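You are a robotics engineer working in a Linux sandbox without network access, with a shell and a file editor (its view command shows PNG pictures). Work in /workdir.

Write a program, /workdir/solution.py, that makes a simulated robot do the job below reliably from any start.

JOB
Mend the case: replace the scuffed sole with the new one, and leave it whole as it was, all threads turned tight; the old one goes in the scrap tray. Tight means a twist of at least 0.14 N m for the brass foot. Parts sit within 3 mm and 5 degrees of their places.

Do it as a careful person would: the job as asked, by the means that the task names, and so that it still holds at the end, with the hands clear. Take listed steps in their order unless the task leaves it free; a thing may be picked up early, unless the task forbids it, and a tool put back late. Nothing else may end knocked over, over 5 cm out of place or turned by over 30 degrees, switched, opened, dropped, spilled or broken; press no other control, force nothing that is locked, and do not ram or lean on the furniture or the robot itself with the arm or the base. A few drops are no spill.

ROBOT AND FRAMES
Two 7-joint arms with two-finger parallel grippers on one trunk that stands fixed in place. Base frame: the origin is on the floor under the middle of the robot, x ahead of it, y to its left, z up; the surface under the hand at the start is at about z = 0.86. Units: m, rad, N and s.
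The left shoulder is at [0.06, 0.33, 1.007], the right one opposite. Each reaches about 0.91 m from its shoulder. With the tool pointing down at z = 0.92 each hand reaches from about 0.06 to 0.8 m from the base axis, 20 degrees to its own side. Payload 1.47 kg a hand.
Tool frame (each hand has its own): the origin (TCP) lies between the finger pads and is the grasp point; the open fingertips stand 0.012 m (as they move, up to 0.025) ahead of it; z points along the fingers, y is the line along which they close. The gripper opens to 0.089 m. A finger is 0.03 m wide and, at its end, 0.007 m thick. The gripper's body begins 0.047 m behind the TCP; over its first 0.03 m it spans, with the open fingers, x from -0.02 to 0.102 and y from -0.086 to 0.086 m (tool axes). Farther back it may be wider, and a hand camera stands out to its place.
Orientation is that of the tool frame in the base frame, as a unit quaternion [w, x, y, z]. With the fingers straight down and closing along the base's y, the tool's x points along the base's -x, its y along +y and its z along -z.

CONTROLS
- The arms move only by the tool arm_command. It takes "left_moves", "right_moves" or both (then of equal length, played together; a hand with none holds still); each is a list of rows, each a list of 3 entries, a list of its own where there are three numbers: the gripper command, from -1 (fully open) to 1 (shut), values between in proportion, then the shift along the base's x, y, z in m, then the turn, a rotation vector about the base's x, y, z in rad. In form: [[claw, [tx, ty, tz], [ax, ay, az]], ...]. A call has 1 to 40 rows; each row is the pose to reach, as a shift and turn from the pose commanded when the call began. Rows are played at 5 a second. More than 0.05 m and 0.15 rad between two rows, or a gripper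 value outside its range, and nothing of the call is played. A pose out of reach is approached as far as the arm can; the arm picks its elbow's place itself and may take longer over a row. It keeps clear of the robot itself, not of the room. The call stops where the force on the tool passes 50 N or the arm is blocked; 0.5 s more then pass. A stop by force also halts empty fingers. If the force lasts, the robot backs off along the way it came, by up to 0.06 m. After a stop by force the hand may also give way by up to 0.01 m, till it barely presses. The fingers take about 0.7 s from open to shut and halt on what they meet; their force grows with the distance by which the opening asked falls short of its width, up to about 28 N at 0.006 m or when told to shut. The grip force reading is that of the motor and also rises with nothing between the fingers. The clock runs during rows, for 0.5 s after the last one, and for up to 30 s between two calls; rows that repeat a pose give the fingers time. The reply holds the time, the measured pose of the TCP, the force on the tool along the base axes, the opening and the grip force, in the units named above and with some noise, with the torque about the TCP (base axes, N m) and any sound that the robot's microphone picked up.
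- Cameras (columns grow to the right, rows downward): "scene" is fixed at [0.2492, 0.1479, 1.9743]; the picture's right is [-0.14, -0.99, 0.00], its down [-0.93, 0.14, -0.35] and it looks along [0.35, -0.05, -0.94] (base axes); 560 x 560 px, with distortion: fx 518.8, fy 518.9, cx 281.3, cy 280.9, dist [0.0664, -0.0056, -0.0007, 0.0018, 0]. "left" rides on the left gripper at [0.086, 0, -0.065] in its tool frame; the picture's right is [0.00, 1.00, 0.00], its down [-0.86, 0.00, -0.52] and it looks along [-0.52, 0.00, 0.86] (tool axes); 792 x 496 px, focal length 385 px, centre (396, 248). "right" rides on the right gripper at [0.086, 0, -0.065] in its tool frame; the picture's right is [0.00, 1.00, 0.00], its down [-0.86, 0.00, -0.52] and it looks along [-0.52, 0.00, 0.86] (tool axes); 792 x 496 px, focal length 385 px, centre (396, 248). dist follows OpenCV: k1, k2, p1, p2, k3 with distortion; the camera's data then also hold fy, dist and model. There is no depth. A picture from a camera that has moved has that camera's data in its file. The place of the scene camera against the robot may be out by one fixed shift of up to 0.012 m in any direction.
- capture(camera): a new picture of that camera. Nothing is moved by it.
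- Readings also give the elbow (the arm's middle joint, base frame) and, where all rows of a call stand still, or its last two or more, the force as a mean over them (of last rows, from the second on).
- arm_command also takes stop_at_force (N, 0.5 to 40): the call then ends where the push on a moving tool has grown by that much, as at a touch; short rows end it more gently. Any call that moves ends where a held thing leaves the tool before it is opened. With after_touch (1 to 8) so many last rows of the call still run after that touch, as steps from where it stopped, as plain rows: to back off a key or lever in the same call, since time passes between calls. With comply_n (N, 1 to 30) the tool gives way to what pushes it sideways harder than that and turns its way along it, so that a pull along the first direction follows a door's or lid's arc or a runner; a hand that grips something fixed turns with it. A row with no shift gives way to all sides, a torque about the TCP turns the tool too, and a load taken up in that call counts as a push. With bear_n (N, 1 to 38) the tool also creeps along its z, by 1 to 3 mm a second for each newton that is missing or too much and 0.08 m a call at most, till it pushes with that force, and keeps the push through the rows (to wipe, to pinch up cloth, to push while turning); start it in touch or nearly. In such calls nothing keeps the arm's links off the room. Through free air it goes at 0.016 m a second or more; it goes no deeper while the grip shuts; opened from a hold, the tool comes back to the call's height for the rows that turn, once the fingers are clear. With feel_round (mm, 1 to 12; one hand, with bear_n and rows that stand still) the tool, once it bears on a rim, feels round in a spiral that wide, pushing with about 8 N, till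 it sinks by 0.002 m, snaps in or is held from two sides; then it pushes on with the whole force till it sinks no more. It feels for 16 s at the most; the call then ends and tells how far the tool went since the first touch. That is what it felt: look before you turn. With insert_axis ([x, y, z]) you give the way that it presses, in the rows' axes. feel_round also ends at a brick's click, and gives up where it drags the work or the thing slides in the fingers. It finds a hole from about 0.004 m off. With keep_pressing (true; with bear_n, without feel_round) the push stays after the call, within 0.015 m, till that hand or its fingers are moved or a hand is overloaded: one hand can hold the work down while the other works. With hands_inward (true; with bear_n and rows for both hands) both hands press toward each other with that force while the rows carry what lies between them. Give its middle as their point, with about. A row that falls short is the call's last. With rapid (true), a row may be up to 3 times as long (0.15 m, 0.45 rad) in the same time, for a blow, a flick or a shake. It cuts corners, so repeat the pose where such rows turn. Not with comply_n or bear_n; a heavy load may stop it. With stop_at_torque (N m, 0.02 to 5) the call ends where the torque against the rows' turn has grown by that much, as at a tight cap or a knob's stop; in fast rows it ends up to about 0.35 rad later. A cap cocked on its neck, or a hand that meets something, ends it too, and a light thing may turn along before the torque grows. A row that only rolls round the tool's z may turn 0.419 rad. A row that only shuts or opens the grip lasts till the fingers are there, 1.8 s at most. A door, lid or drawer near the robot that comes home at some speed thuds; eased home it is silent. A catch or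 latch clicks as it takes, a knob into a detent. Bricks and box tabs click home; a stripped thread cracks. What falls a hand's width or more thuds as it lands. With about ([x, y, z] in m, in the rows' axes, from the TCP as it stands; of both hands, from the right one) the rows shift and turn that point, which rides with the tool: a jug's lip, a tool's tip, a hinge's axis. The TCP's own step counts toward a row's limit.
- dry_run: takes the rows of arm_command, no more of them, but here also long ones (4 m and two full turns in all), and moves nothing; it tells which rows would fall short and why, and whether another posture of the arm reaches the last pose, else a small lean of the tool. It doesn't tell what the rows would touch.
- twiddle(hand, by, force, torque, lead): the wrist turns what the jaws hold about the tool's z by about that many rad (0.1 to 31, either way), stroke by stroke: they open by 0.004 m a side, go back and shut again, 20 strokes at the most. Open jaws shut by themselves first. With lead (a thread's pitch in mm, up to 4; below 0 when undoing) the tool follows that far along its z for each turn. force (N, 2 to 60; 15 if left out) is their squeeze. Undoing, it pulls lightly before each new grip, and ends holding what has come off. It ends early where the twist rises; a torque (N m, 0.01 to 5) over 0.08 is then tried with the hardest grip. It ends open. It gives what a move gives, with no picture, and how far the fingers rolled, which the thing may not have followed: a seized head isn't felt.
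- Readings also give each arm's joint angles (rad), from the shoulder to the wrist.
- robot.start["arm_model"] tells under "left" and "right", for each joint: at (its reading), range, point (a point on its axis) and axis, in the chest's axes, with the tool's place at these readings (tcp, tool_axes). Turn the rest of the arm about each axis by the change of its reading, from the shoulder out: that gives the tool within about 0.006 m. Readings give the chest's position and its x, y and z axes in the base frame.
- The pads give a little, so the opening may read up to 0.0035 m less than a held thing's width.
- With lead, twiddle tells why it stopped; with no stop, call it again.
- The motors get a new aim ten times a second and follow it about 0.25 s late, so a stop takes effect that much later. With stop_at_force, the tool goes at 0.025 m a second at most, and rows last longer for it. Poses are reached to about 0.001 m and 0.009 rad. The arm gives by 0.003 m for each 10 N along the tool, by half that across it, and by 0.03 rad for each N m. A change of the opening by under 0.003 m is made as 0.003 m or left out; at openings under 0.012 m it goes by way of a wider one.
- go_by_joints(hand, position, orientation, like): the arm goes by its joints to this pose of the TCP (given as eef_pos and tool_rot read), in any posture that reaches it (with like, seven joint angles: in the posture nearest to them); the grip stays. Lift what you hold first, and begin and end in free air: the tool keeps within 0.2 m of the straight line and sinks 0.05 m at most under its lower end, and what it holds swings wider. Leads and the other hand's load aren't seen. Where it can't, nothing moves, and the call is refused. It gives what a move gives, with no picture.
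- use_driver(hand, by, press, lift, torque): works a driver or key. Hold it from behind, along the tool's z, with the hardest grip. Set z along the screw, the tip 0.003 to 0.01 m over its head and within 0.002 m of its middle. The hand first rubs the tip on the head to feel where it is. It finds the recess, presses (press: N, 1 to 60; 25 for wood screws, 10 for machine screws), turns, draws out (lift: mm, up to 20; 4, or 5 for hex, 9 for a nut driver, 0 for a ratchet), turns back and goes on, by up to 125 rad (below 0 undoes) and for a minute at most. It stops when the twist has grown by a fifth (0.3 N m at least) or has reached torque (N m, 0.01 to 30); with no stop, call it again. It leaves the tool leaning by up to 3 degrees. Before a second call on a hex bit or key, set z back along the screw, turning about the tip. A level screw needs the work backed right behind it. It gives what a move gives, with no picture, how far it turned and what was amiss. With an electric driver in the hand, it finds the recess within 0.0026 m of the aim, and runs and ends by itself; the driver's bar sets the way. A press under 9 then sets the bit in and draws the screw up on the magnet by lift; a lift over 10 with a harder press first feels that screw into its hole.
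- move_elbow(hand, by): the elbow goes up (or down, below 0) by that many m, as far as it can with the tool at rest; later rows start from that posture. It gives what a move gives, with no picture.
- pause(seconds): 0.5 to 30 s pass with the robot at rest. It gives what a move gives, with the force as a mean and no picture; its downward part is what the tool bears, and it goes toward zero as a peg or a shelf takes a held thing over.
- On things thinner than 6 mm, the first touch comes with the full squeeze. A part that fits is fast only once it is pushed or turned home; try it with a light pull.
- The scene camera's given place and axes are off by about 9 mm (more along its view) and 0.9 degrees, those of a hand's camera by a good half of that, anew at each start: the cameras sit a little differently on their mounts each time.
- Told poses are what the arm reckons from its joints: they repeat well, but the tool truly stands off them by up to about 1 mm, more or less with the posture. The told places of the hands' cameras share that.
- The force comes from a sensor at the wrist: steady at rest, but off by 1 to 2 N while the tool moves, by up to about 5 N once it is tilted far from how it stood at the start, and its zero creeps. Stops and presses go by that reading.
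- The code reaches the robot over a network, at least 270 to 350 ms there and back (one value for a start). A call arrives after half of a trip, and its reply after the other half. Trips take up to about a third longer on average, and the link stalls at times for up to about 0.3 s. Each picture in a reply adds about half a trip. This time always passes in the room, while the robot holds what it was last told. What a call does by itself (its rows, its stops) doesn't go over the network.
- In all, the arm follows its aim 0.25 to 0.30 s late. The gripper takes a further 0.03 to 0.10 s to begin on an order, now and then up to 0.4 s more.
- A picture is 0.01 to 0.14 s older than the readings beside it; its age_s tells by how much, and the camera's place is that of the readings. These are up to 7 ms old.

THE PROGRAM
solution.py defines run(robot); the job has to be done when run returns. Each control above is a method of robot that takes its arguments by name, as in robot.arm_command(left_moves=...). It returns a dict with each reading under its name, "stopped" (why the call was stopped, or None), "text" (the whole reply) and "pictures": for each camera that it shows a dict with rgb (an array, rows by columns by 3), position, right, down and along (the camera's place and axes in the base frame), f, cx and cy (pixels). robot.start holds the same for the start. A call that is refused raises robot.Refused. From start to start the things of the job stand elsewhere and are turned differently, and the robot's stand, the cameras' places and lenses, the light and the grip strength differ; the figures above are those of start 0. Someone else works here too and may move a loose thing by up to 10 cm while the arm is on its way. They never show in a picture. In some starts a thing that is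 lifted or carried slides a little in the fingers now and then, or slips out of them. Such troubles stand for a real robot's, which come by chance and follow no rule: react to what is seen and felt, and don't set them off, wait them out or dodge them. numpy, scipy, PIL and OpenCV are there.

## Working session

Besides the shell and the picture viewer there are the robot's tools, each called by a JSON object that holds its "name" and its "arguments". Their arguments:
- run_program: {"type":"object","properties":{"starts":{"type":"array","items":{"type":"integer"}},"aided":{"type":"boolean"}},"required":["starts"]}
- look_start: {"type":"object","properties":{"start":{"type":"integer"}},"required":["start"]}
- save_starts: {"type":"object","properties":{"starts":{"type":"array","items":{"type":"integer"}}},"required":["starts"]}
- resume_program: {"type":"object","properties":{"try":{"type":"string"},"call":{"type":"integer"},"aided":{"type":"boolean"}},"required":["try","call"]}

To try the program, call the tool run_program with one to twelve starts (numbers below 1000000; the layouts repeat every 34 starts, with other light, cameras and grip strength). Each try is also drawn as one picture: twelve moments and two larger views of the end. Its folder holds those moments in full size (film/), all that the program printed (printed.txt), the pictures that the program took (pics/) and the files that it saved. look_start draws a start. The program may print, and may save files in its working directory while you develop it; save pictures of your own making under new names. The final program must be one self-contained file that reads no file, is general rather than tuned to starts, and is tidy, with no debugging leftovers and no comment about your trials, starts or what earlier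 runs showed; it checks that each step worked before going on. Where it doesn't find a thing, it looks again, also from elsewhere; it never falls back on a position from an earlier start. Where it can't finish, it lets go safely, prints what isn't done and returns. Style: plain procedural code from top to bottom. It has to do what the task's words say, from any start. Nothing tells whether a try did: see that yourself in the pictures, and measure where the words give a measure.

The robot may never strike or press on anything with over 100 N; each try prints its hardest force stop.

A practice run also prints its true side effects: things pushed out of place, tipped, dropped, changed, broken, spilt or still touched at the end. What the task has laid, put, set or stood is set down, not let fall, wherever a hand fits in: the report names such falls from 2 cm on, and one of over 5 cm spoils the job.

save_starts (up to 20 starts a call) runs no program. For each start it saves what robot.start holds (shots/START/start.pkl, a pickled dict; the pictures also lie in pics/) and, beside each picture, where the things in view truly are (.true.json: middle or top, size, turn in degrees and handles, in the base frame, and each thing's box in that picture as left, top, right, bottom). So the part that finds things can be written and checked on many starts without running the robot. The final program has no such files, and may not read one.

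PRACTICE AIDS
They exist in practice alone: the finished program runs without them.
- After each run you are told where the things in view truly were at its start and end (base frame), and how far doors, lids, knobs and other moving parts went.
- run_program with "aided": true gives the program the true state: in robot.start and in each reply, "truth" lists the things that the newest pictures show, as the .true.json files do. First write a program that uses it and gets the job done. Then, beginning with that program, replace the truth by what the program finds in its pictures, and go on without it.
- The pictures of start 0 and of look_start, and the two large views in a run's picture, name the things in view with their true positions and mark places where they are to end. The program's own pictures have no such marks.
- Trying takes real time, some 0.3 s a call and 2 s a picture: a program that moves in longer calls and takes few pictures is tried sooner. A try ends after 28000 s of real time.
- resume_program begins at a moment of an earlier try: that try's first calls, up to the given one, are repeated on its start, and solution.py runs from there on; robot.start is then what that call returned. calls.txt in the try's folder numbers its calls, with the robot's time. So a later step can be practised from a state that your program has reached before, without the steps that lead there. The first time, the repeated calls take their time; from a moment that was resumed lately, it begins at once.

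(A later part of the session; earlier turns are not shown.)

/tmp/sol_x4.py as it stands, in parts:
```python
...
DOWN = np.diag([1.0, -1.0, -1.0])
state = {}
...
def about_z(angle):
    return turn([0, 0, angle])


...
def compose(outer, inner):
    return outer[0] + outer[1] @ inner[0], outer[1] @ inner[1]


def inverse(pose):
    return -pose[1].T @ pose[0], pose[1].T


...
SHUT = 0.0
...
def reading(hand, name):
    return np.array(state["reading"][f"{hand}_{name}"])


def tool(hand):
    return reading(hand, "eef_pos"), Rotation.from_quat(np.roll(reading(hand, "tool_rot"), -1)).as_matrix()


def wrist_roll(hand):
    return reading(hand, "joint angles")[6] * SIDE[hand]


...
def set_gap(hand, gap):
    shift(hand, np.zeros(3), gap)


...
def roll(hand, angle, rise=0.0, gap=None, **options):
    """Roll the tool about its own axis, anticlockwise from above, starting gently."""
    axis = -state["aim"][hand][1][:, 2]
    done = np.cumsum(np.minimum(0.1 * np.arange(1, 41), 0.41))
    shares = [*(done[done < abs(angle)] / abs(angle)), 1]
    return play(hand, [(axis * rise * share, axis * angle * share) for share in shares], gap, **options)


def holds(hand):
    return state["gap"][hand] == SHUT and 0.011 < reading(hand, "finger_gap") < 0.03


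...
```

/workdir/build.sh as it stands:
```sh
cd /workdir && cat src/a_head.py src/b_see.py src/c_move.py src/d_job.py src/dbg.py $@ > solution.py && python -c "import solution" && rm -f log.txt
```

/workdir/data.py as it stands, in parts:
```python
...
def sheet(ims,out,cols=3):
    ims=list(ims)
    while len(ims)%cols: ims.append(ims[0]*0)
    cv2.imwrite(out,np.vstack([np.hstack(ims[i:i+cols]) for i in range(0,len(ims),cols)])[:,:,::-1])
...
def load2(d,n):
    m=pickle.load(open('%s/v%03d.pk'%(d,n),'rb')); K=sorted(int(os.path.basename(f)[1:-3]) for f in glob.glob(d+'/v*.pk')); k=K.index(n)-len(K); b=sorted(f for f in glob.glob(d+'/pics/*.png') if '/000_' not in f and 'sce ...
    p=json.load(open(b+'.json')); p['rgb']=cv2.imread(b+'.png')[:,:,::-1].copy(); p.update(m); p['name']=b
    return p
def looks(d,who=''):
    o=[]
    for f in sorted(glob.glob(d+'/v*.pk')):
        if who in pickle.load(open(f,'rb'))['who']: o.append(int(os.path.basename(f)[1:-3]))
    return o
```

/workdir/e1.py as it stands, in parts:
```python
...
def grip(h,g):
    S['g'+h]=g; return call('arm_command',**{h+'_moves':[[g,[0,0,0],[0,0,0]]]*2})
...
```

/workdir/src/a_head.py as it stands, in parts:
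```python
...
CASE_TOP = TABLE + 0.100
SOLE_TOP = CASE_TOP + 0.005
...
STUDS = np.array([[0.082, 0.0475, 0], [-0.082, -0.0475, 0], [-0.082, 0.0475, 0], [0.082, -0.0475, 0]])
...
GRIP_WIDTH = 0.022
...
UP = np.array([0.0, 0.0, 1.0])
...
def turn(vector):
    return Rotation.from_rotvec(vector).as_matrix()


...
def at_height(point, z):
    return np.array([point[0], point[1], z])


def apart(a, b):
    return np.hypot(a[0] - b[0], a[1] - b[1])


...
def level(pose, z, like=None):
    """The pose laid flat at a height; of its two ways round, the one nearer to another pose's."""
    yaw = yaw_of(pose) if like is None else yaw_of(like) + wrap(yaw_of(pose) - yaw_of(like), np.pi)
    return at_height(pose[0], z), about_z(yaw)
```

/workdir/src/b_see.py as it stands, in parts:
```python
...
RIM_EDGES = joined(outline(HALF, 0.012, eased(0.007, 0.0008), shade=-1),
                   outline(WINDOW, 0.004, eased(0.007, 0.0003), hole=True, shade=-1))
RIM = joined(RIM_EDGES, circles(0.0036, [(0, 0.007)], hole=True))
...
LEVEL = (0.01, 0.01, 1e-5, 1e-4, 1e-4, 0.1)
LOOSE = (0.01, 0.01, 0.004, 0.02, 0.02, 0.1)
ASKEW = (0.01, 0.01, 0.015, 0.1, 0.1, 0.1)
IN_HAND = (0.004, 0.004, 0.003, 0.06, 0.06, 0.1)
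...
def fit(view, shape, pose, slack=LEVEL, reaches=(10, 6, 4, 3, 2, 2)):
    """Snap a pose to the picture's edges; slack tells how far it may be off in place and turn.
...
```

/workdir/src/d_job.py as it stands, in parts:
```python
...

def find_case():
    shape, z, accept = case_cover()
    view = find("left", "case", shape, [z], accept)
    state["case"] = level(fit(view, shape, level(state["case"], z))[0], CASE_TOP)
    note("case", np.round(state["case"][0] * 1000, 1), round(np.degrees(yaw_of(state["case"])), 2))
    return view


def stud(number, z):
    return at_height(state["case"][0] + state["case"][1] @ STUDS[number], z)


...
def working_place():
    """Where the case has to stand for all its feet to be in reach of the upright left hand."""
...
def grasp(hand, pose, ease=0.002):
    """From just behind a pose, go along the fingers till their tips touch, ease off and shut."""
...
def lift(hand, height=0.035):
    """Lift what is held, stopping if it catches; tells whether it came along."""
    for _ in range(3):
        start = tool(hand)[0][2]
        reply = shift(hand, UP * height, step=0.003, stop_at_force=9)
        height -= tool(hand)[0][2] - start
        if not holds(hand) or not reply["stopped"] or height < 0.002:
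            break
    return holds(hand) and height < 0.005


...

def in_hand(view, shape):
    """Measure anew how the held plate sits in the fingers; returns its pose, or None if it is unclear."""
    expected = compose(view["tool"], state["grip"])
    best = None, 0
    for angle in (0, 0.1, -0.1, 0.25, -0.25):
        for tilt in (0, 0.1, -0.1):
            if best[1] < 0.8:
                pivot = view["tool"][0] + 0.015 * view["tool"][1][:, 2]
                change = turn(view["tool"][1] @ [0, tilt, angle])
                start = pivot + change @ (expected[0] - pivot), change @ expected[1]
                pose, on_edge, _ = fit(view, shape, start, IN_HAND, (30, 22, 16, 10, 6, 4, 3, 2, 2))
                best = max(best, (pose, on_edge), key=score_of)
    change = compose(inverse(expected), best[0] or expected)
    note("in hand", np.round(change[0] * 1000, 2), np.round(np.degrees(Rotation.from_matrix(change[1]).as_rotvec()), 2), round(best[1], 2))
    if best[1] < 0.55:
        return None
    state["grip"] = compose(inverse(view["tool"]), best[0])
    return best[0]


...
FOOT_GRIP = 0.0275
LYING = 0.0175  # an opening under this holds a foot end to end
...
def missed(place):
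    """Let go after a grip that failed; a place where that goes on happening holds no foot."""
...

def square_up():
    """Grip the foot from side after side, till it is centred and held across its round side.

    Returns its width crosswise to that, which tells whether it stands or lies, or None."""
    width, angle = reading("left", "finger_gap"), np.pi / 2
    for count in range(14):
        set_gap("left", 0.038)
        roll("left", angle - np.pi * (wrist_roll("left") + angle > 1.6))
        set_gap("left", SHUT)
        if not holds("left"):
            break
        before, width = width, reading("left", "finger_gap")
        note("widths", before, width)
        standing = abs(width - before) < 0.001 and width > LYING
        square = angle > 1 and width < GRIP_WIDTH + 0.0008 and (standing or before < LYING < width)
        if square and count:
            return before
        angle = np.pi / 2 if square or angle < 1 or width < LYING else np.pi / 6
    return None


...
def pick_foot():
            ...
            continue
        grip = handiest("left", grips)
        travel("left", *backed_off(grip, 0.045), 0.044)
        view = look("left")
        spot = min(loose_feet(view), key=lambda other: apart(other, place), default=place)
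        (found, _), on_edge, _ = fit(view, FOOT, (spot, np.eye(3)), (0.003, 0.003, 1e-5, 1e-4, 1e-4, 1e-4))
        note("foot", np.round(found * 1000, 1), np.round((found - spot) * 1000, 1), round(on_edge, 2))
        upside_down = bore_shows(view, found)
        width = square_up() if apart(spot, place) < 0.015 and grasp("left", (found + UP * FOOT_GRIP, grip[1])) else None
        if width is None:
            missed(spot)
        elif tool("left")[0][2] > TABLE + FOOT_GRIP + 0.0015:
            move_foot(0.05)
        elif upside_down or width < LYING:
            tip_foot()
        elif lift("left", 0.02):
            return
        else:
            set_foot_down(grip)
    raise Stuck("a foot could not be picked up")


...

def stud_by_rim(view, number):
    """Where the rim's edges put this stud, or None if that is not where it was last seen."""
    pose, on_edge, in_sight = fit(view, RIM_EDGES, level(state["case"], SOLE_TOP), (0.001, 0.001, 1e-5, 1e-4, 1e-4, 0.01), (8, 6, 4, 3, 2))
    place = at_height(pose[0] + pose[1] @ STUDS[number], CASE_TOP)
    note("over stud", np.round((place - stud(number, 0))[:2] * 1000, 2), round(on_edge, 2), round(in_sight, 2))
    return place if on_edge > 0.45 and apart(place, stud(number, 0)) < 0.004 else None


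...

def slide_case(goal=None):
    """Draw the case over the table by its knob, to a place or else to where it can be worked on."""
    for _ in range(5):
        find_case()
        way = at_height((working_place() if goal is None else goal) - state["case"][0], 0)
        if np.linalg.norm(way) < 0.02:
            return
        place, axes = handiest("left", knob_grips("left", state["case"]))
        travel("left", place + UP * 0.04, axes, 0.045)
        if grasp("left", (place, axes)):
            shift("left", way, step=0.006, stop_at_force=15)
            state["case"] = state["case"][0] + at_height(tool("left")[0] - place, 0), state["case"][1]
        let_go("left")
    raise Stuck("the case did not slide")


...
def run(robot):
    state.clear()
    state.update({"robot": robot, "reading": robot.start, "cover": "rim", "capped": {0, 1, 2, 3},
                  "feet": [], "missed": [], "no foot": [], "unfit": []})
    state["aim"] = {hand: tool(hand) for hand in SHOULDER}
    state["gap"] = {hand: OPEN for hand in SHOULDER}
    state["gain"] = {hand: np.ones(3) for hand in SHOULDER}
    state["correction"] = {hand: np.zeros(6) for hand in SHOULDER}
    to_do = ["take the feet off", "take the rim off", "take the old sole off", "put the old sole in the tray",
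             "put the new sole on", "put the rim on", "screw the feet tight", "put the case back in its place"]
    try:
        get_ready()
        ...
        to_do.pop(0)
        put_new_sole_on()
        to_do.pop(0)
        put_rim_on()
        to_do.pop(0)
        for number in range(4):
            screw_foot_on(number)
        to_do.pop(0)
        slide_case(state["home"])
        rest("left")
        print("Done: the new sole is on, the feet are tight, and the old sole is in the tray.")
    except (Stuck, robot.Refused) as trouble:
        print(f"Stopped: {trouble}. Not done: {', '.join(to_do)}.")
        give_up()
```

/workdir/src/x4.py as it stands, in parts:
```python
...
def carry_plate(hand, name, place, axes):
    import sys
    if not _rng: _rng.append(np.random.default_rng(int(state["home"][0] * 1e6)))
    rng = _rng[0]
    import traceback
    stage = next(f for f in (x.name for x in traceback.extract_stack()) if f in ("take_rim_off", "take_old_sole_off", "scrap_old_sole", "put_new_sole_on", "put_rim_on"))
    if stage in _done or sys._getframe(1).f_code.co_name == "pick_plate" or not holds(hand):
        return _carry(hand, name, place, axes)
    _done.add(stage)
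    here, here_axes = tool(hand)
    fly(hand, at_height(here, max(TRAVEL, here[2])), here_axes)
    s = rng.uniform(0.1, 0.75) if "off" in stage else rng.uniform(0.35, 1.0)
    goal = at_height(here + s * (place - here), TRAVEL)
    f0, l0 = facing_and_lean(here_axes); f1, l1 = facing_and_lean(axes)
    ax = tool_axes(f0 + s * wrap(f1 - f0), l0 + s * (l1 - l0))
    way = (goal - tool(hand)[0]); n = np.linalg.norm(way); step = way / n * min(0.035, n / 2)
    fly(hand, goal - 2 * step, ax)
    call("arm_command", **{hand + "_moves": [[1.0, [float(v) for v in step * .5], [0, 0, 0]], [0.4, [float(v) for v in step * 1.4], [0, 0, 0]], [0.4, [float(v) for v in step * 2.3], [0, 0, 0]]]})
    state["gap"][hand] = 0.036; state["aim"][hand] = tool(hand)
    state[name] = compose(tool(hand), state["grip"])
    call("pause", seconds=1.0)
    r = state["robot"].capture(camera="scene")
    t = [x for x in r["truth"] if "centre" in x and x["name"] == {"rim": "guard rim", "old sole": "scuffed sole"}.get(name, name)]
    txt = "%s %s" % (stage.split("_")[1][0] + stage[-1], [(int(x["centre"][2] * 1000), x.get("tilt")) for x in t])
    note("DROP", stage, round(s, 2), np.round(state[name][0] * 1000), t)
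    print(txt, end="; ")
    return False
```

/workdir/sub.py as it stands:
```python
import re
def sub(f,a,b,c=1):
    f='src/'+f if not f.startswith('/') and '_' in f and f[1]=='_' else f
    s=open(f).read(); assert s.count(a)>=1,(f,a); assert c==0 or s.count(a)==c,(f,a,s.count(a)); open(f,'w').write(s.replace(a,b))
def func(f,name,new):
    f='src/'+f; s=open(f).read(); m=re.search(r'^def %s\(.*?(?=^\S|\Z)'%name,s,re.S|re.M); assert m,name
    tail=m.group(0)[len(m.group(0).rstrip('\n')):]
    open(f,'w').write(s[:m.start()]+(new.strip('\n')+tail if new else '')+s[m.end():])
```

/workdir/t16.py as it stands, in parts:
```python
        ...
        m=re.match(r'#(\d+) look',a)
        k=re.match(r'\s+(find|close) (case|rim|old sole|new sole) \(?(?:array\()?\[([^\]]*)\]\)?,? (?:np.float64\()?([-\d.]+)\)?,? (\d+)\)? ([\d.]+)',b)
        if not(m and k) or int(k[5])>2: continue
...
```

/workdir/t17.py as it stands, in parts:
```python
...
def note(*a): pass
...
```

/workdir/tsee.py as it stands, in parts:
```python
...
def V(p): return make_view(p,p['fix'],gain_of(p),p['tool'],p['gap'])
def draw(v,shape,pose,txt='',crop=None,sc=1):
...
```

```bash
cd /workdir && for s in 2060 2061 2064; do L=runs/025_start$s/log.txt; a=$(grep -n "^>> pick_rim" $L | tail -1 | cut -d: -f1); echo "== $s"; tail -n +$a $L | awk '/^>> slide_case/{exit} {print}' | grep "close\|in hand\|under\|short\|_force': 7\|seated\|find" | sed "s/ j=[^ ]*//; s/l [0-9]*r .*-> //; s/stopped in row.*/STOP/; s/array//g; s/np.float64//g; s/  */ /g" | cut -c1-135; done
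```

```text
== 2060
 close rim [334.9 201.9 860. ] 90.25 0 0.88
 in hand [-1.25 -0.09 -0.05] [0.58 0.07 0.01] 0.89
 case under [-0.16 0.39 0. ] 0.11 0.96 0.3
 in hand [-0.24 -1.45 3.62] [-3.11 -0.39 -0.03] 0.83
#305 t=607.3 p=[638.2 216.2 992. ] f=-53.64 l=1.90 F=[0.0, -0.1, 0.6] T=[0.18, -0.12, 0.01] gap=0.0224 gf=28 STOP
 short 0.005587978873427879
 in hand [-0.4 -0.25 0.21] [-0.74 -0.01 0.12] 0.85
#310 t=613.7 p=[637.1 216.8 992.2] f=-54.00 l=2.94 F=[-0.5, -0.8, 2.0] T=[0.27, 0.04, 0.05] gap=0.0224 gf=28 STOP
 short 0.006630579548794868
 in hand [ 0.04 0.08 -0.08] [ 0.53 -0.19 -0.07] 0.85
#315 t=620.6 p=[638.3 215.4 991.7] f=-54.00 l=2.68 F=[-0.3, -0.5, 0.7] T=[0.17, -0.06, -0.02] gap=0.0224 gf=28 STOP
 short 0.005544277389993635
 in hand [-0.34 -1.58 3.83] [-3.13 -0.29 -0.1 ] 0.82
#320 t=626.6 p=[ 636.5 215.3 1006.5] f=-53.80 l=5.73 F=[0.3, -1.0, 0.2] T=[0.1, -0.15, 0.02] gap=0.0224 gf=28 STOP
 short 0.026696006016228124
 in hand [ 0.3 3.83 -6.6 ] [ 5.53 -0.12 0.2 ] 0.87
#325 t=633.0 p=[638.2 216.9 990.9] f=-54.26 l=1.28 F=[-1.6, -2.8, 3.1] T=[-0.01, 0.3, 0.2] gap=0.0224 gf=27 
 short -0.0004332718150986681
#330 look left look<find<find_plate
 find rim (([588. , 201.3, 964.7]), (125.85), 0) 0.79
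 seated [-0.1 0.2 -0.9 -0.6] [0. 0.2 1.2 1.4]
== 2061
 close rim [365.5 189.6 860.1] 89.64 0 0.98
 in hand [-0.44 0.03 0.27] [-0.37 0.3 -0.29] 0.93
 case under [0.4 0.06 0. ] -0.02 0.9 0.27
 in hand [ 0.55 -0.47 -1.21] [-0.21 0.05 -0.14] 0.88
#314 t=631.4 p=[ 522.4 127.8 1006.8] f=-91.62 l=0.26 F=[-0.8, 0.1, 0.4] T=[-0.06, -0.02, -0.02] gap=0.0224 gf=28 STOP
 short 0.013338624311779457
 in hand [ 0.14 0.15 -0.01] [-0.24 -0.1 0.13] 0.88
#319 t=637.4 p=[ 522.3 129.2 1007.2] f=-91.62 l=0.92 F=[-0.8, 0.2, 0.6] T=[-0.1, -0.16, -0.01] gap=0.0224 gf=28 STOP
 short 0.01349435990606751
 in hand [-0.02 0.11 0.98] [-0.55 0.14 -0.01] 0.85
#324 t=643.4 p=[ 522.9 127.6 1007.2] f=-91.62 l=1.38 F=[-0.4, 0.0, 0.7] T=[-0.07, -0.15, 0.0] gap=0.0224 gf=28 STOP
 short 0.014049676454860105
 in hand [-0.43 0.63 2.37] [ 1.29 -0.01 -0.18] 0.79
#329 t=649.7 p=[ 521.8 128.2 1006.7] f=-91.62 l=0.70 F=[-0.3, -0.1, 0.2] T=[-0.01, 0.01, -0.01] gap=0.0224 gf=28 STOP
 short 0.01698874656322702
 in hand [ 0.04 -0.76 -1.89] [-1.71 -0.18 0.11] 0.81
#334 t=655.6 p=[ 524.2 128.9 1007.1] f=-91.70 l=1.49 F=[-1.0, 0.1, 0.9] T=[-0.09, -0.19, -0.01] gap=0.0224 gf=28 STOP
 short 0.013993861594278956
 in hand [0.13 0.22 0.8 ] [ 0.68 0.17 -0.08] 0.8
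#339 t=662.8 p=[521.5 129.9 991.8] f=-91.46 l=1.59 F=[-0.4, 0.4, 0.2] T=[-0.05, -0.09, 0.05] gap=0.0224 gf=28 STOP
 short 0.0001240200254528645
#344 look left look<find<find_plate
 find rim (([571.1, 146.8, 965. ]), (88.44), 0) 0.92
 seated [-0.2 -0.1 0.1 0.1] [0. 0.2 1.6 1.5]
== 2064
 close rim [370.4 219.8 860.4] 89.82 0 0.98
 in hand [-0.22 0.05 -0.75] [-0.38 0.29 -0.01] 0.95
 case under [0.42 0.38 0. ] -0.17 0.98 0.29
 in hand [-0.22 0.95 2.8 ] [ 2.26 -0.28 -0.12] 0.83
#312 t=599.2 p=[535.8 196.6 991.9] f=-85.22 l=1.95 F=[-0.3, -0.1, -0.1] T=[0.1, 0.04, -0.01] gap=0.0223 gf=28 STOP
 short 0.00454866603155879
 in hand [-0.62 0.36 0.68] [0.7 0.04 0.04] 0.8
#317 t=605.1 p=[ 536.2 198.9 1006.5] f=-85.06 l=2.27 F=[-0.6, 0.2, 0.2] T=[0.06, 0.03, 0.02] gap=0.0223 gf=28 STOP
 short 0.02043568396328732
 in hand [ 0.76 -0.6 -1.52] [-0.9 -0.21 0.23] 0.8
#322 t=611.8 p=[535.6 196.1 991.6] f=-85.06 l=1.63 F=[-0.1, 0.1, 0.0] T=[0.03, 0.03, 0.02] gap=0.0223 gf=28 STOP
 short 0.0031758191526016777
 in hand [ 0.09 -1.07 -1.99] [-1.83 0.22 -0.19] 0.89
#327 t=618.8 p=[535.4 196.8 991.4] f=-85.06 l=0.23 F=[-1.4, 0.3, 3.0] T=[-0.17, -0.02, -0.09] gap=0.0223 gf=28 
 short -0.0005417714893350967
#332 look left look<find<find_plate
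 find rim (([583. , 219.2, 965. ]), (94.9), 0) 0.91
 seated [ 0.3 0.2 -0.1 -0.2] [0. 0.3 0.3 0.4]
```

```bash
cd /workdir && cat > t20.py <<'E'
from tsee import *
import tsee; tsee.note=lambda *a: None
out=[]
for d in sorted(glob.glob('runs/025_*')):
    ns=looks(d,'fit_over_studs'); row=[]
    for n in ns:
        p=load2(d,n); v=V(p); state.clear(); state.update(p['state'])
        if state['cover']!='sole': continue
        e=compose(v['tool'],state['grip']); r=[]
        for reaches in ((30,22,16,10,6,4,3,2,2),(8,6,4,3,2,2)):
            pose,a,b=fit(v,RIM,e,IN_HAND,reaches); rel=compose(inverse(v['tool']),pose)
            ang=np.degrees(Rotation.from_matrix(DOWN@rel[1]).as_rotvec()) if rel[1][0,0]>0 else np.degrees(Rotation.from_matrix(DOWN@rel[1]@about_z(np.pi)).as_rotvec())
            r.append('%.1f/%.2f'%(ang[0],a))
            if (d[-4:],n) in (('2060',302),('2064',309)): out.append(draw(v,RIM,pose,d[-4:]+' '+r[-1]))
        row.append('%d:%s'%(n,','.join(r)))
    print(d[-4:],' '.join(row))
sheet(out,'pics/a.png',2)
E
python t20.py
```

```text
2049 298:0.3/0.84,0.3/0.82 300:0.4/0.83,0.4/0.83
2053 349:-0.2/0.93,-0.2/0.92 351:-0.1/0.93,-0.1/0.93
2057 308:-1.0/0.91,1.6/0.57 335:0.3/0.93,0.3/0.94 337:0.2/0.92,0.2/0.92
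2059 308:0.4/0.92,0.4/0.92 310:0.0/0.88,0.0/0.88
2060 301:-0.8/0.89,-0.8/0.88 303:2.3/0.83,-0.5/0.92 308:3.1/0.85,2.9/0.86 313:4.0/0.80,2.6/0.85 318:5.7/0.82,2.4/0.89 323:8.7/0.61,5.6/0.80
2061 310:0.6/0.93,0.6/0.93 312:0.8/0.88,0.8/0.88 317:1.0/0.88,1.0/0.88 322:1.6/0.85,1.6/0.86 327:0.2/0.79,0.2/0.79 332:2.0/0.81,2.0/0.81 337:1.3/0.80,1.3/0.80
2063 308:0.3/0.92,0.3/0.93 310:-1.1/0.75,0.4/0.89
2064 308:0.4/0.95,0.4/0.95 310:-1.8/0.83,0.5/0.88 315:-2.5/0.80,-1.6/0.82 320:-2.9/0.77,-1.9/0.81 325:-2.4/0.73,0.1/0.89
2065 296:0.7/0.89,0.7/0.89 298:0.9/0.85,0.9/0.84
2066 342:0.5/0.86,0.5/0.86 344:-0.3/0.81,-0.3/0.81
2067 294:0.8/0.92,0.8/0.92 296:-0.1/0.76,-0.2/0.78
2068 361:0.6/0.72,0.6/0.72 363:0.6/0.64,0.6/0.63Traceback (most recent call last):
  File "/workdir/t20.py", line 17, in <module>
    sheet(out,'pics/a.png',2)
    ~~~~~^^^^^^^^^^^^^^^^^^^^
  File "/workdir/data.py", line 24, in sheet
    cv2.imwrite(out,np.vstack([np.hstack(ims[i:i+cols]) for i in range(0,len(ims),cols)])[:,:,::-1])
                    ~~~~~~~~~^^^^^^^^^^^^^^^^^^^^^^^^^^^^^^^^^^^^^^^^^^^^^^^^^^^^^^^^^^^^
    return _nx.concatenate(arrs, 0, dtype=dtype, casting=casting)
           ~~~~~~~~~~~~~~~^^^^^^^^^^^^^^^^^^^^^^^^^^^^^^^^^^^^^^^
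ValueError: need at least one array to concatenate
```

View /workdir/pics/a.png

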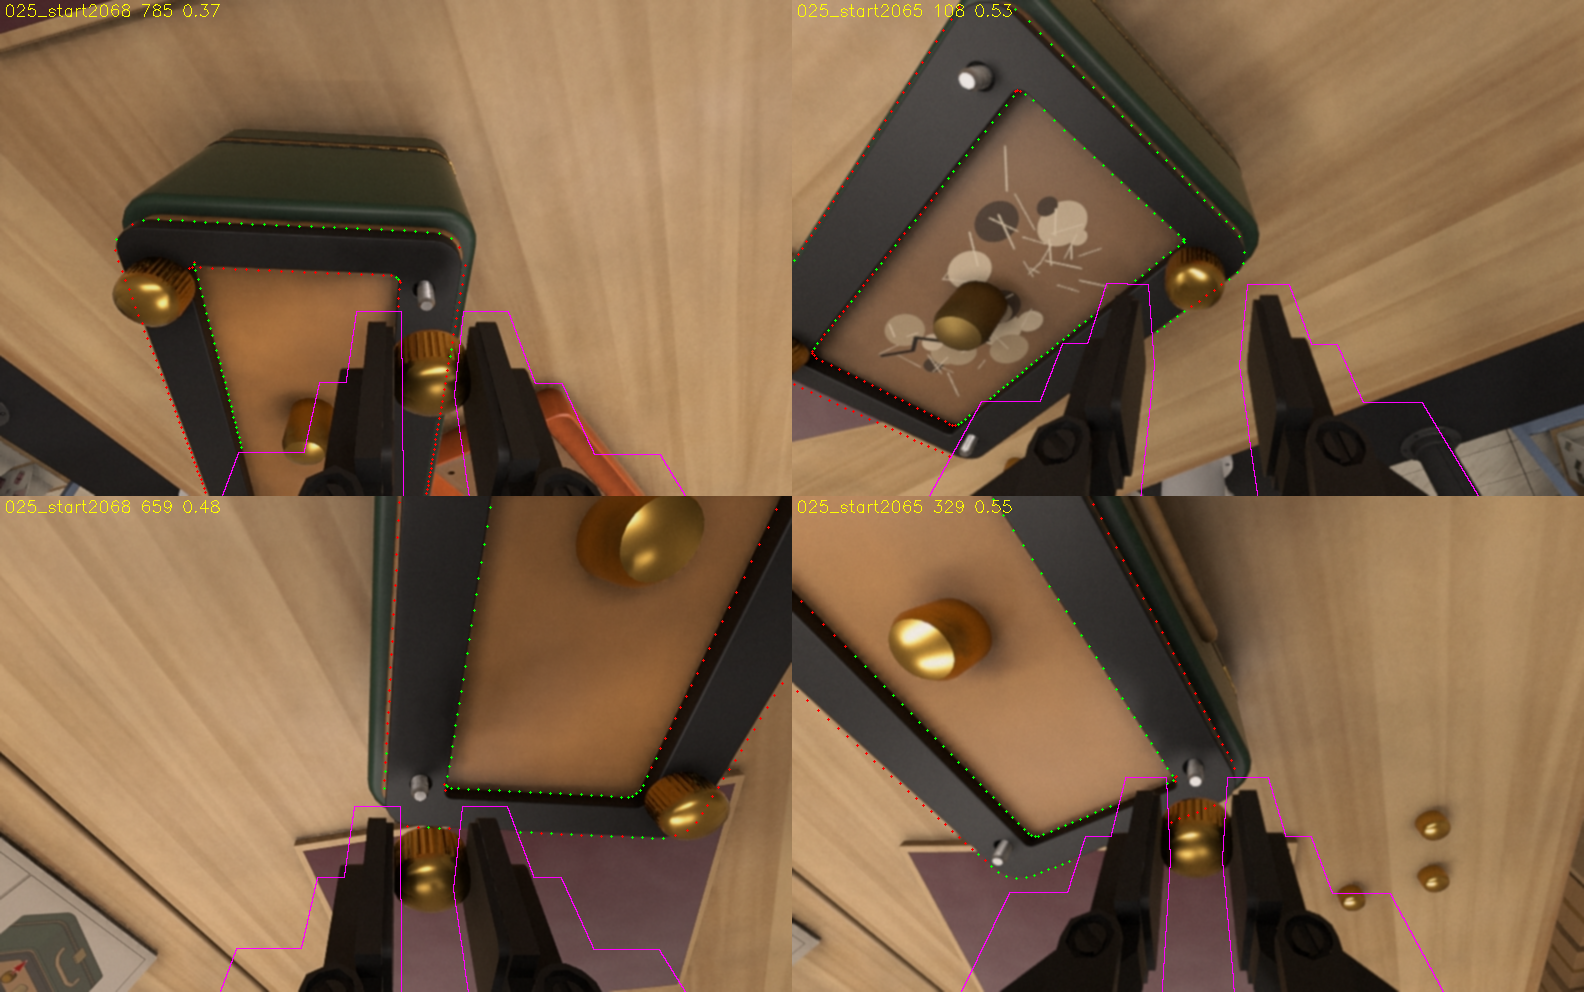

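```bash
cd /workdir && for s in 2057 2066; do L=runs/025_start$s/log.txt; a=$(grep -n "^>> fit_over" $L | head -1 | cut -d: -f1); echo "== $s"; tail -n +$a $L | awk '/^>> start_foot/{exit} {print}' | grep "^>>\|close\|in hand\|under\|short\|seated\|find [rn]\|left the" | sed "s/ j=[^ ]*//; s/l [0-9]*r .*-> //; s/stopped in row.*: the//; s/array//g; s/np.float64//g; s/  */ /g" | cut -c1-135 | head -24; done; L=runs/025_start2057/log.txt; a=$(grep -n "^>> start_foot" $L | head -1 | cut -d: -f1); tail -n +$((a-25)) $L | head -50 | grep "foot \[\|bore\|widths\|stud\|short\|_force': 6" | sed "s/ j=[^ ]*//; s/l [0-9]*r .*-> //; s/stopped in row.*: the//; s/  */ /g" | cut -c1-135
```

```text
== 2057
>> fit_over_studs
 in hand [ 0.37 -0.24 0.27] [ 0.12 -0.06 -0.11] 0.97
 case under [ 0.15 0.02 -0. ] -0.01 1.0 0.39
 in hand [-0.18 -0.13 0.3 ] [ 0.01 0.02 -0.01] 1.0
 short 0.0006266182971590428
 find new sole (([551.3, 150. , 961.3]), (136.82), 1) 0.86
 seated [2.5 0.9 1.7 0.1] [0.1 0. 1. 0.8]
 find rim (([335.5, 370.2, 859.9]), (89.71), 0) 0.98
 seated [-105.5 -105. -105.1 -104.6] [320.1 241.7 188.5 96.1]
>> slide_case
>> pick_rim
 close rim [335.4 370.5 860.1] -90.36 0 0.97
>> fit_over_studs
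 in hand [ 0.01 0.89 -3. ] [ 1.18 1.18 -0.09] 0.91
 case under [ 0.18 -0.18 -0. ] 0.03 0.98 0.31
#309 t=606.5 p=[ 531.2 100.5 1015. ] f=-43.07 l=1.69 F=[0.2, 0.2, 0.1] T=[0.0, 0.04, 0.0] gap=0.0000 gf=23 held thing left the tool; th
 find rim (([551.8, 153. , 980. ]), (137.53), 0) 0.69
 seated [15.7 15.1 14.9 14.3] [4.3 0. 4.3 2.4]
>> pick_rim
 close rim [552.3 153.4 979.8] 137.47 0 0.88
>> put_down
#320 t=631.4 p=[ 384.2 387.4 1050.2] f=90.16 l=0.46 F=[0.2, 0.0, -0.1] T=[0.02, 0.04, -0.01] gap=0.0000 gf=23 held thing left the tool;
 find rim (([331.4, 375. , 859.7]), (92.43), 0) 1.0
 seated [-105.6 -105.4 -105.2 -105. ] [329.2 254.2 190.2 102.3]
== 2066
>> fit_over_studs
#283 t=568.5 p=[ 533.5 126.7 1070.5] f=27.91 l=0.11 F=[0.1, 0.0, 0.0] T=[0.01, 0.0, 0.01] gap=0.0000 gf=23 held thing left the tool; th
 find new sole (([540. , 158.3, 973.6]), (-54.86), 7) 0.86
 find new sole (([540.2, 158.2, 973.7]), (-55.0), 7) 0.98
 seated [ 2.4 0.7 26.6 24.9] [16.9 0. 29.8 16.6]
>> pick_sole
 close new sole [540.5 158.4 973.6] 125.14 7 0.97
>> put_down
 in hand [-0.19 0.2 0.36] [ 0.08 -0.18 -0.14] 0.98
 find new sole (([319.9, -50. , 860.6]), (90.03), 1) 0.95
 seated [ -98. -100.3 -98.6 -100.9] [232.6 327.3 127.2 233.2]
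>> pick_sole
 close new sole [319.7 -50.2 860.6] 89.99 1 0.88
>> fit_over_studs
 in hand [-0.38 -0.22 0.17] [ 0.81 0.12 -0.1 ] 0.98
 case under [0.03 0.01 0. ] 0.02 1.0 0.4
 in hand [ 0.31 -0.37 0.37] [ 0.01 -0.07 -0. ] 0.99
 short 0.0008496898102208217
 find new sole (([547. , 134.2, 960.6]), (117.9), 0) 0.88
 seated [0.3 0.9 0.3 1. ] [0.7 0.6 0. 0. ]
 find rim (([365.4, 389.7, 860.4]), (90.14), 0) 0.97
 seated [-104.9 -104.7 -104.6 -104.4] [327.2 271.3 170.5 94.4]
>> slide_case
>> pick_rim
 foot [271.1 144.3 860. ] [-2.1 0.4 0. ] 0.98
 bore 0.33
 widths 0.0216 0.0216
 widths 0.0216 0.0216
 over stud [-0.28 0.09] 0.98 0.44
 stud [-1.06 -1.36] 0.78 1.0
 over stud [-0.01 0.71] 0.78 0.59
 stud [-0.12 1.17] 0.92 1.0
#372 t=720.6 p=[ 459.7 169.6 1006.1] f=68.08 l=0.32 F=[0.2, 0.0, -0.1] T=[0.02, 0.03, 0.0] gap=0.0216 gf=28 force on the tool changed b
 short 0.0041999999999999815 [ 0.36 -0.07]
#375 t=724.6 p=[ 459.8 169.4 1006. ] f=68.08 l=0.36 F=[0.0, 0.1, 0.3] T=[0.04, 0.06, 0.0] gap=0.0216 gf=28 force on the tool changed by
 short 0.0040999999999999925 [ 0.46 -0.27]
#378 t=728.6 p=[ 458.8 170.1 1006. ] f=68.14 l=0.41 F=[0.0, 0.2, 0.2] T=[0.02, 0.06, 0.0] gap=0.0216 gf=28 force on the tool changed by
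 short 0.0040999999999999925 [-0.54 0.43]
#381 t=732.8 p=[ 459.3 171. 1001. ] f=67.98 l=0.41 F=[-1.2, 0.7, 2.2] T=[0.04, 0.11, 0.0] gap=0.0216 gf=28 
```

```bash
cd /workdir && python - <<'E'
from sub import *
f='src/d_job.py'
func(f,'in_hand','''def in_hand(view, shape):
    """Measure anew how the held plate sits in the fingers; returns its pose, or None if it is unclear."""
    expected = compose(view["tool"], state["grip"])
    pose, score, _ = fit(view, shape, expected, IN_HAND, (8, 6, 4, 3, 2, 2))
    pivot = view["tool"][0] + 0.015 * view["tool"][1][:, 2]
    changes = [turn(view["tool"][1] @ [0, tilt, angle]) for angle in (0, 0.1, -0.1, 0.25, -0.25) for tilt in (0, 0.1, -0.1)]
    for change in changes if score < 0.85 else []:
        start = pivot + change @ (expected[0] - pivot), change @ expected[1]
        slid, on_edge, _ = fit(view, shape, start, IN_HAND, (30, 22, 16, 10, 6, 4, 3, 2, 2))
        if on_edge > score + 0.06:
            pose, score = slid, on_edge
    note("in hand", np.round(compose(inverse(expected), pose)[0] * 1000, 2), np.round(np.degrees(Rotation.from_matrix(expected[1].T @ pose[1]).as_rotvec()), 2), round(score, 2))
    if score < 0.55:
        return None
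    state["grip"] = compose(inverse(view["tool"]), pose)
    return pose
''')
func(f,'stud_by_rim','''def stud_by_rim(view, number):
    """Where the rim's edges put this stud, or None if that is not where it was last seen."""
    pose, on_edge, _ = fit(view, RIM_EDGES, level(state["case"], SOLE_TOP), KNOWN, (8, 6, 4, 3, 2))
    place = pose[0] + pose[1] @ STUDS[number] + UP * (CASE_TOP - SOLE_TOP)
    note("over stud", np.round((place - stud(number, CASE_TOP)) * 1000, 2), round(on_edge, 2), 1)
    return place if on_edge > 0.45 and apart(place, stud(number, 0)) < 0.004 else None
''')
sub('src/a_head.py','LOOSE = (','KNOWN = (0.001, 0.001, 0.001, 0.01, 0.01, 0.01)\nLOOSE = (',1)
func(f,'square_up','''def square_up():
    """Grip the foot from side after side, till it is centred and held across its round side.

    Tells whether it stands on end; one that lies or leans has different widths."""
    width, angle = reading("left", "finger_gap"), np.pi / 2
    for count in range(14):
        set_gap("left", 0.038)
        roll("left", angle - np.pi * (wrist_roll("left") + angle > 1.6))
        set_gap("left", SHUT)
        before, width = width, reading("left", "finger_gap")
        note("widths", before, width)
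        across = LYING < width < GRIP_WIDTH + 0.0008
        square = across and angle > 1 and (abs(width - before) < 0.001 or before < LYING)
        if square and count:
            return before > LYING
        if not holds("left") or across and count > 5:
            break
        angle = np.pi / 2 if square or angle < 1 or width < LYING else np.pi / 6
    return False
''')
sub(f,'''        width = square_up() if apart(spot, place) < 0.015 and grasp("left", (found + UP * FOOT_GRIP, grip[1])) else None
        if width is None:
            missed(spot)''','''        standing = apart(spot, place) < 0.015 and grasp("left", (found + UP * FOOT_GRIP, grip[1])) and square_up()
        if not holds("left"):
            missed(spot)''',1)
sub(f,'elif upside_down or width < LYING:','elif upside_down or not standing:',1)
E
sh build.sh && python lint.py; cat > jumps.py <<'E'
import glob,re,sys,numpy as np
for pat in sys.argv[1:]:
  for d in sorted(glob.glob('runs/%s_*'%pat)):
    L=open(d+'/log.txt').read().split('\n'); o=[]; prev=None; step=''
    for i,l in enumerate(L):
        if l.startswith('>>'): step=l[3:]
        m=re.match(r'\s+find (case|rim|new sole|old sole|tray) (.*)',l)
        if m:
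            if prev and prev[0]==m.group(1) and i-prev[1]<9 and not any(x.startswith('>>') or '_force' in x for x in L[prev[1]:i]): o.append(m.group(1)+'@%d'%i)
            prev=m.group(1),i
        if re.match(r'\s+close',l) and float(l.split()[-1])<0.5: o.append('close@%d'%i)
        if re.match(r'\s+foot \[',l) and float(l.split()[-1])<0.3: o.append('foot@%d'%i)
        if 'left the tool' in l: o.append('slip@%d'%i)
    if o: print(d[5:],' '.join(o))
E
python jumps.py 025 012 017
```

```text
unused local t in call
025_start2049 old sole@302
025_start2053 slip@76 slip@433 slip@569
025_start2057 slip@404 slip@420
025_start2066 slip@362 new sole@368
025_start2068 slip@167 foot@560 slip@738 slip@764
012_start0 slip@96
012_start1 foot@437
012_start11 close@318 close@331 close@344 close@357 close@370 close@383 close@396
012_start3 tray@319
012_start8 slip@91 slip@191 tray@385 slip@580
017_start17 slip@196Traceback (most recent call last):
  File "<stdin>", line 3, in <module>
  File "/workdir/sub.py", line 6, in func
    f='src/'+f; s=open(f).read(); m=re.search(r'^def %s\(.*?(?=^\S|\Z)'%name,s,re.S|re.M); assert m,name
                  ~~~~^^^
FileNotFoundError: [Errno 2] No such file or directory: 'src/src/d_job.py'
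```

```bash
cd /workdir && python - <<'E'
from sub import *
f='d_job.py'
func(f,'in_hand','''def in_hand(view, shape):
    """Measure anew how the held plate sits in the fingers; returns its pose, or None if it is unclear."""
    expected = compose(view["tool"], state["grip"])
    pose, score, _ = fit(view, shape, expected, IN_HAND, (8, 6, 4, 3, 2, 2))
    pivot = view["tool"][0] + 0.015 * view["tool"][1][:, 2]
    changes = [turn(view["tool"][1] @ [0, tilt, angle]) for angle in (0, 0.1, -0.1, 0.25, -0.25) for tilt in (0, 0.1, -0.1)]
    for change in changes if score < 0.85 else []:
        start = pivot + change @ (expected[0] - pivot), change @ expected[1]
        slid, on_edge, _ = fit(view, shape, start, IN_HAND, (30, 22, 16, 10, 6, 4, 3, 2, 2))
        if on_edge > score + 0.06:
            pose, score = slid, on_edge
    note("in hand", np.round(compose(inverse(expected), pose)[0] * 1000, 2), np.round(np.degrees(Rotation.from_matrix(expected[1].T @ pose[1]).as_rotvec()), 2), round(score, 2))
    if score < 0.55:
        return None
    state["grip"] = compose(inverse(view["tool"]), pose)
    return pose
''')
func(f,'stud_by_rim','''def stud_by_rim(view, number):
    """Where the rim's edges put this stud, or None if that is not where it was last seen."""
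    pose, on_edge, _ = fit(view, RIM_EDGES, level(state["case"], SOLE_TOP), KNOWN, (8, 6, 4, 3, 2))
    place = pose[0] + pose[1] @ STUDS[number] + UP * (CASE_TOP - SOLE_TOP)
    note("over stud", np.round((place - stud(number, CASE_TOP)) * 1000, 2), round(on_edge, 2), 1)
    return place if on_edge > 0.45 and apart(place, stud(number, 0)) < 0.004 else None
''')
sub('a_head.py','LOOSE = (','KNOWN = (0.001, 0.001, 0.001, 0.01, 0.01, 0.01)\nLOOSE = (',1)
func(f,'square_up','''def square_up():
    """Grip the foot from side after side, till it is centred and held across its round side.

    Tells whether it stands on end; one that lies or leans has different widths."""
    width, angle = reading("left", "finger_gap"), np.pi / 2
    for count in range(14):
        set_gap("left", 0.038)
        roll("left", angle - np.pi * (wrist_roll("left") + angle > 1.6))
        set_gap("left", SHUT)
        before, width = width, reading("left", "finger_gap")
        note("widths", before, width)
        across = LYING < width < GRIP_WIDTH + 0.0008
        square = across and angle > 1 and (abs(width - before) < 0.001 or before < LYING)
        if square and count:
            return before > LYING
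        if not holds("left") or across and count > 5:
            break
        angle = np.pi / 2 if square or angle < 1 or width < LYING else np.pi / 6
    return False
''')
sub(f,'''        width = square_up() if apart(spot, place) < 0.015 and grasp("left", (found + UP * FOOT_GRIP, grip[1])) else None
        if width is None:
            missed(spot)''','''        standing = apart(spot, place) < 0.015 and grasp("left", (found + UP * FOOT_GRIP, grip[1])) and square_up()
        if not holds("left"):
            missed(spot)''',1)
sub(f,'elif upside_down or width < LYING:','elif upside_down or not standing:',1)
sub(f,'''            state["case"] = state["case"][0] + at_height(tool("left")[0] - place, 0), state["case"][1]
''','''            moved = at_height(tool("left")[0] - place, 0)
            state["case"] = state["case"][0] + moved, state["case"][1]
            state["slid"] = state["slid"] + moved
''',1)
sub(f,'''    find_case()
    state["home"] = state["case"][0]
    for _ in range(3):''','''    for _ in range(3):''',1)
sub(f,'slide_case(state["home"])','slide_case(back=True)',1)
sub(f,'''def slide_case(goal=None):
    """Draw the case over the table by its knob, to a place or else to where it can be worked on."""''','''def slide_case(back=False):
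    """Draw the case over the table by its knob, to where it can be worked on or back from there."""''',1)
sub(f,'''        way = at_height((working_place() if goal is None else goal) - state["case"][0], 0)''','''        way = -state["slid"] if back else working_place() - state["case"][0]''',1)
sub(f,'''"capped": {0, 1, 2, 3},
''','''"capped": {0, 1, 2, 3}, "slid": np.zeros(3),
''',1)
sub('x4.py','state["home"][0]','state["tray"][0][0]',1)
E
sh build.sh && python lint.py; grep -n "def slide_case" -A18 src/d_job.py; python t20.py 2>/dev/null | head -0; cat res.py
```

```text
undefined KNOWN in stud_by_rim
unused local t in call
783:def slide_case(goal=None):
784-    """Draw the case over the table by its knob, to a place or else to where it can be worked on."""
785-    for _ in range(5):
786-        find_case()
787-        way = at_height((working_place() if goal is None else goal) - state["case"][0], 0)
788-        if np.linalg.norm(way) < 0.02:
789-            return
790-        place, axes = handiest("left", knob_grips("left", state["case"]))
791-        travel("left", place + UP * 0.04, axes, 0.045)
792-        if grasp("left", (place, axes)):
793-            shift("left", way, step=0.006, stop_at_force=15)
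794-            state["case"] = state["case"][0] + at_height(tool("left")[0] - place, 0), state["case"][1]
795-        let_go("left")
796-    raise Stuck("the case did not slide")
797-
798-
799-def get_ready():
800-    """Find the parts, bring the case within reach, and learn how the left camera sits."""
801-    survey()
# python res.py run_dir look_number "code" : writes src/x5.py, which resumes with the state saved at that look
import sys,pickle,base64,zlib
d,n,code=sys.argv[1:4]
p=pickle.load(open('runs/%s/v%03d.pk'%(d,int(n)),'rb')); s=p['state']; s['bare']=pickle.load(open('runs/%s/bare.pk'%d,'rb'))
blob=base64.b64encode(zlib.compress(pickle.dumps(s))).decode()
open('src/x5.py','w').write('''

def _run0(robot):
    import base64, zlib
    state.update(_pk.loads(zlib.decompress(base64.b64decode("%s"))))
    state.update(robot=robot, reading=robot.start)
    state["aim"] = {hand: tool(hand) for hand in SHOULDER}
    try:
        %s
        print("Done")
    except Stuck as e:
        print("Stuck", e); give_up()
'''%(blob,code))Traceback (most recent call last):
  File "<stdin>", line 27, in <module>
  File "/workdir/sub.py", line 4, in sub
    s=open(f).read(); assert s.count(a)>=1,(f,a); assert c==0 or s.count(a)==c,(f,a,s.count(a)); open(f,'w').write(s.replace(a,b))
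                             ^^^^^^^^^^^^^
AssertionError: ('src/a_head.py', 'LOOSE = (')
```

```bash
cd /workdir && python - <<'E'
from sub import *
f='d_job.py'
sub('b_see.py','LOOSE = (','KNOWN = (0.001, 0.001, 0.001, 0.01, 0.01, 0.01)\nLOOSE = (',1)
func(f,'square_up','''def square_up():
    """Grip the foot from side after side, till it is centred and held across its round side.

    Tells whether it stands on end; one that lies or leans has different widths."""
    width, angle = reading("left", "finger_gap"), np.pi / 2
    for count in range(14):
        set_gap("left", 0.038)
        roll("left", angle - np.pi * (wrist_roll("left") + angle > 1.6))
        set_gap("left", SHUT)
        before, width = width, reading("left", "finger_gap")
        note("widths", before, width)
        across = LYING < width < GRIP_WIDTH + 0.0008
        square = across and angle > 1 and (abs(width - before) < 0.001 or before < LYING)
        if square and count:
            return before > LYING
        if not holds("left") or across and count > 5:
            break
        angle = np.pi / 2 if square or angle < 1 or width < LYING else np.pi / 6
    return False
''')
sub(f,'''        width = square_up() if apart(spot, place) < 0.015 and grasp("left", (found + UP * FOOT_GRIP, grip[1])) else None
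        if width is None:
            missed(spot)''','''        standing = apart(spot, place) < 0.015 and grasp("left", (found + UP * FOOT_GRIP, grip[1])) and square_up()
        if not holds("left"):
            missed(spot)''',1)
sub(f,'elif upside_down or width < LYING:','elif upside_down or not standing:',1)
sub(f,'''            state["case"] = state["case"][0] + at_height(tool("left")[0] - place, 0), state["case"][1]
''','''            moved = at_height(tool("left")[0] - place, 0)
            state["case"] = state["case"][0] + moved, state["case"][1]
            state["slid"] = state["slid"] + moved
''',1)
sub(f,'''    find_case()
    state["home"] = state["case"][0]
    for _ in range(3):''','''    for _ in range(3):''',1)
sub(f,'slide_case(state["home"])','slide_case(back=True)',1)
sub(f,'''def slide_case(goal=None):
    """Draw the case over the table by its knob, to a place or else to where it can be worked on."""''','''def slide_case(back=False):
    """Draw the case over the table by its knob, to where it can be worked on or back from there."""''',1)
sub(f,'''        way = at_height((working_place() if goal is None else goal) - state["case"][0], 0)''','''        way = -state["slid"] if back else working_place() - state["case"][0]''',1)
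sub(f,'''"capped": {0, 1, 2, 3},
''','''"capped": {0, 1, 2, 3}, "slid": np.zeros(3),
''',1)
sub('x4.py','state["home"][0]','state["tray"][0][0]',1)
E
sh build.sh && python lint.py; grep -n "^#4[23][0-9] " runs/025_start2053/log.txt | sed -n 9,12p | cut -c1-80; grep -n "^ *4\(29\|30\|31\)" runs/025_start2053/calls.txt | cut -c1-100;  grep "^#65[5-9] \|^#66[0-2] " runs/025_start2068/log.txt | cut -c1-70;
```

```text
unused local t in call
576:#428 look left look<find<find_case
580:#429 t=850.9 l 6r [-0.35 [-130.7  290.5  -40. ] -0.0 0.0 33.6] -> p=[ 324.8 
581:#430 look left look<find_foot<pick_foot
583:#431 t=852.9 l 2r [0.01 [ 11.8 -23.6  -0. ] 0.0 -0.0 -11.0] -> p=[ 336.9  48
429:429 850.9 s arm_command
430:430 851.2 s capture
431:431 852.9 s arm_command
#655 t=1374.0 l 8r [1.00 [ 0.  0. 20.] 0.0 0.0 0.0]{'_force': 9} -> p=
#656 t=1375.8 l 5r [1.00 [-1.000e-01  4.000e-01  1.447e+02] 0.0 -0.0 0
#657 t=1379.6 l 14r [1.00 [ 291.3 -129.3    0. ] 0.1 -0.1 -90.7] -> p=
#658 t=1380.9 l 2r [1.00 [  0.1   0.1 -21.5] -0.0 0.0 0.0] -> p=[ 585.
#659 look left look<start_foot<g
#660 t=1387.7 l 26r [1.00 [ 0.  0. -0.] -0.0 0.0 180.0] -> p=[ 585.4  
#661 look left look<start_foot<g
#662 t=1389.8 l 3r [1.00 [ 0.  0. 20.] 0.0 0.0 0.0] -> p=[ 585.3  107.Traceback (most recent call last):
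  File "<stdin>", line 46, in <module>
  File "/workdir/sub.py", line 4, in sub
    s=open(f).read(); assert s.count(a)>=1,(f,a); assert c==0 or s.count(a)==c,(f,a,s.count(a)); open(f,'w').write(s.replace(a,b))
      ~~~~^^^
FileNotFoundError: [Errno 2] No such file or directory: 'x4.py'
```

```bash
cd /workdir && sed -i 's/state\["home"\]\[0\]/state["tray"][0][0]/' src/x4.py && python res.py 025_start2053 428 'state["slid"]=np.zeros(3); [screw_foot_on(n) for n in (1,2,3)]' && sh build.sh src/x5.py && echo built
```

```text
built
```

{"name": "resume_program", "arguments": {"try": "025_start2053", "call": 428, "aided": true}}

```text
start 2053: the program ran to its end; ended at 1465 s after 306 calls; force stops 0; side effects: none; picture: runs/026_start2053/film.png
truly, at the start (base frame, m): green vanity case middle [0.452, 0.215, 0.92], turned -90.0 degrees; new sole middle [0.661, 0.574, 0.882], turned -120.0 degrees; guard rim middle [0.456, 0.215, 0.968], turned -90.0 degrees; brass foot middle [0.409, 0.297, 0.98], turned -90.0 degrees; brass foot middle [0.408, 0.133, 0.98], turned -90.0 degrees; brass foot middle [0.504, 0.297, 0.98], turned -90.0 degrees; brass foot middle [0.503, 0.133, 0.98], turned -90.0 degrees; scuffed sole middle [0.456, 0.215, 0.974], turned -90.0 degrees; scrap tray top [0.633, -0.11, 0.863], turned -64.0 degrees; scrap tray middle [0.633, -0.11, 0.875], turned -64.0 degrees
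truly, at the end (base frame, m): green vanity case middle [0.452, 0.215, 0.92], turned -90.0 degrees; new sole middle [0.456, 0.215, 0.974], turned -90.0 degrees; guard rim middle [0.456, 0.215, 0.968], turned -90.0 degrees; brass foot middle [0.409, 0.297, 0.98], turned -95.0 degrees; brass foot middle [0.504, 0.297, 0.98], turned 36.0 degrees; scuffed sole middle [0.634, -0.11, 0.878], turned -64.0 degrees; scrap tray top [0.633, -0.11, 0.863], turned -64.0 degrees; repair board middle [0.555, 0.505, 0.864], turned -93.0 degrees
Done
```

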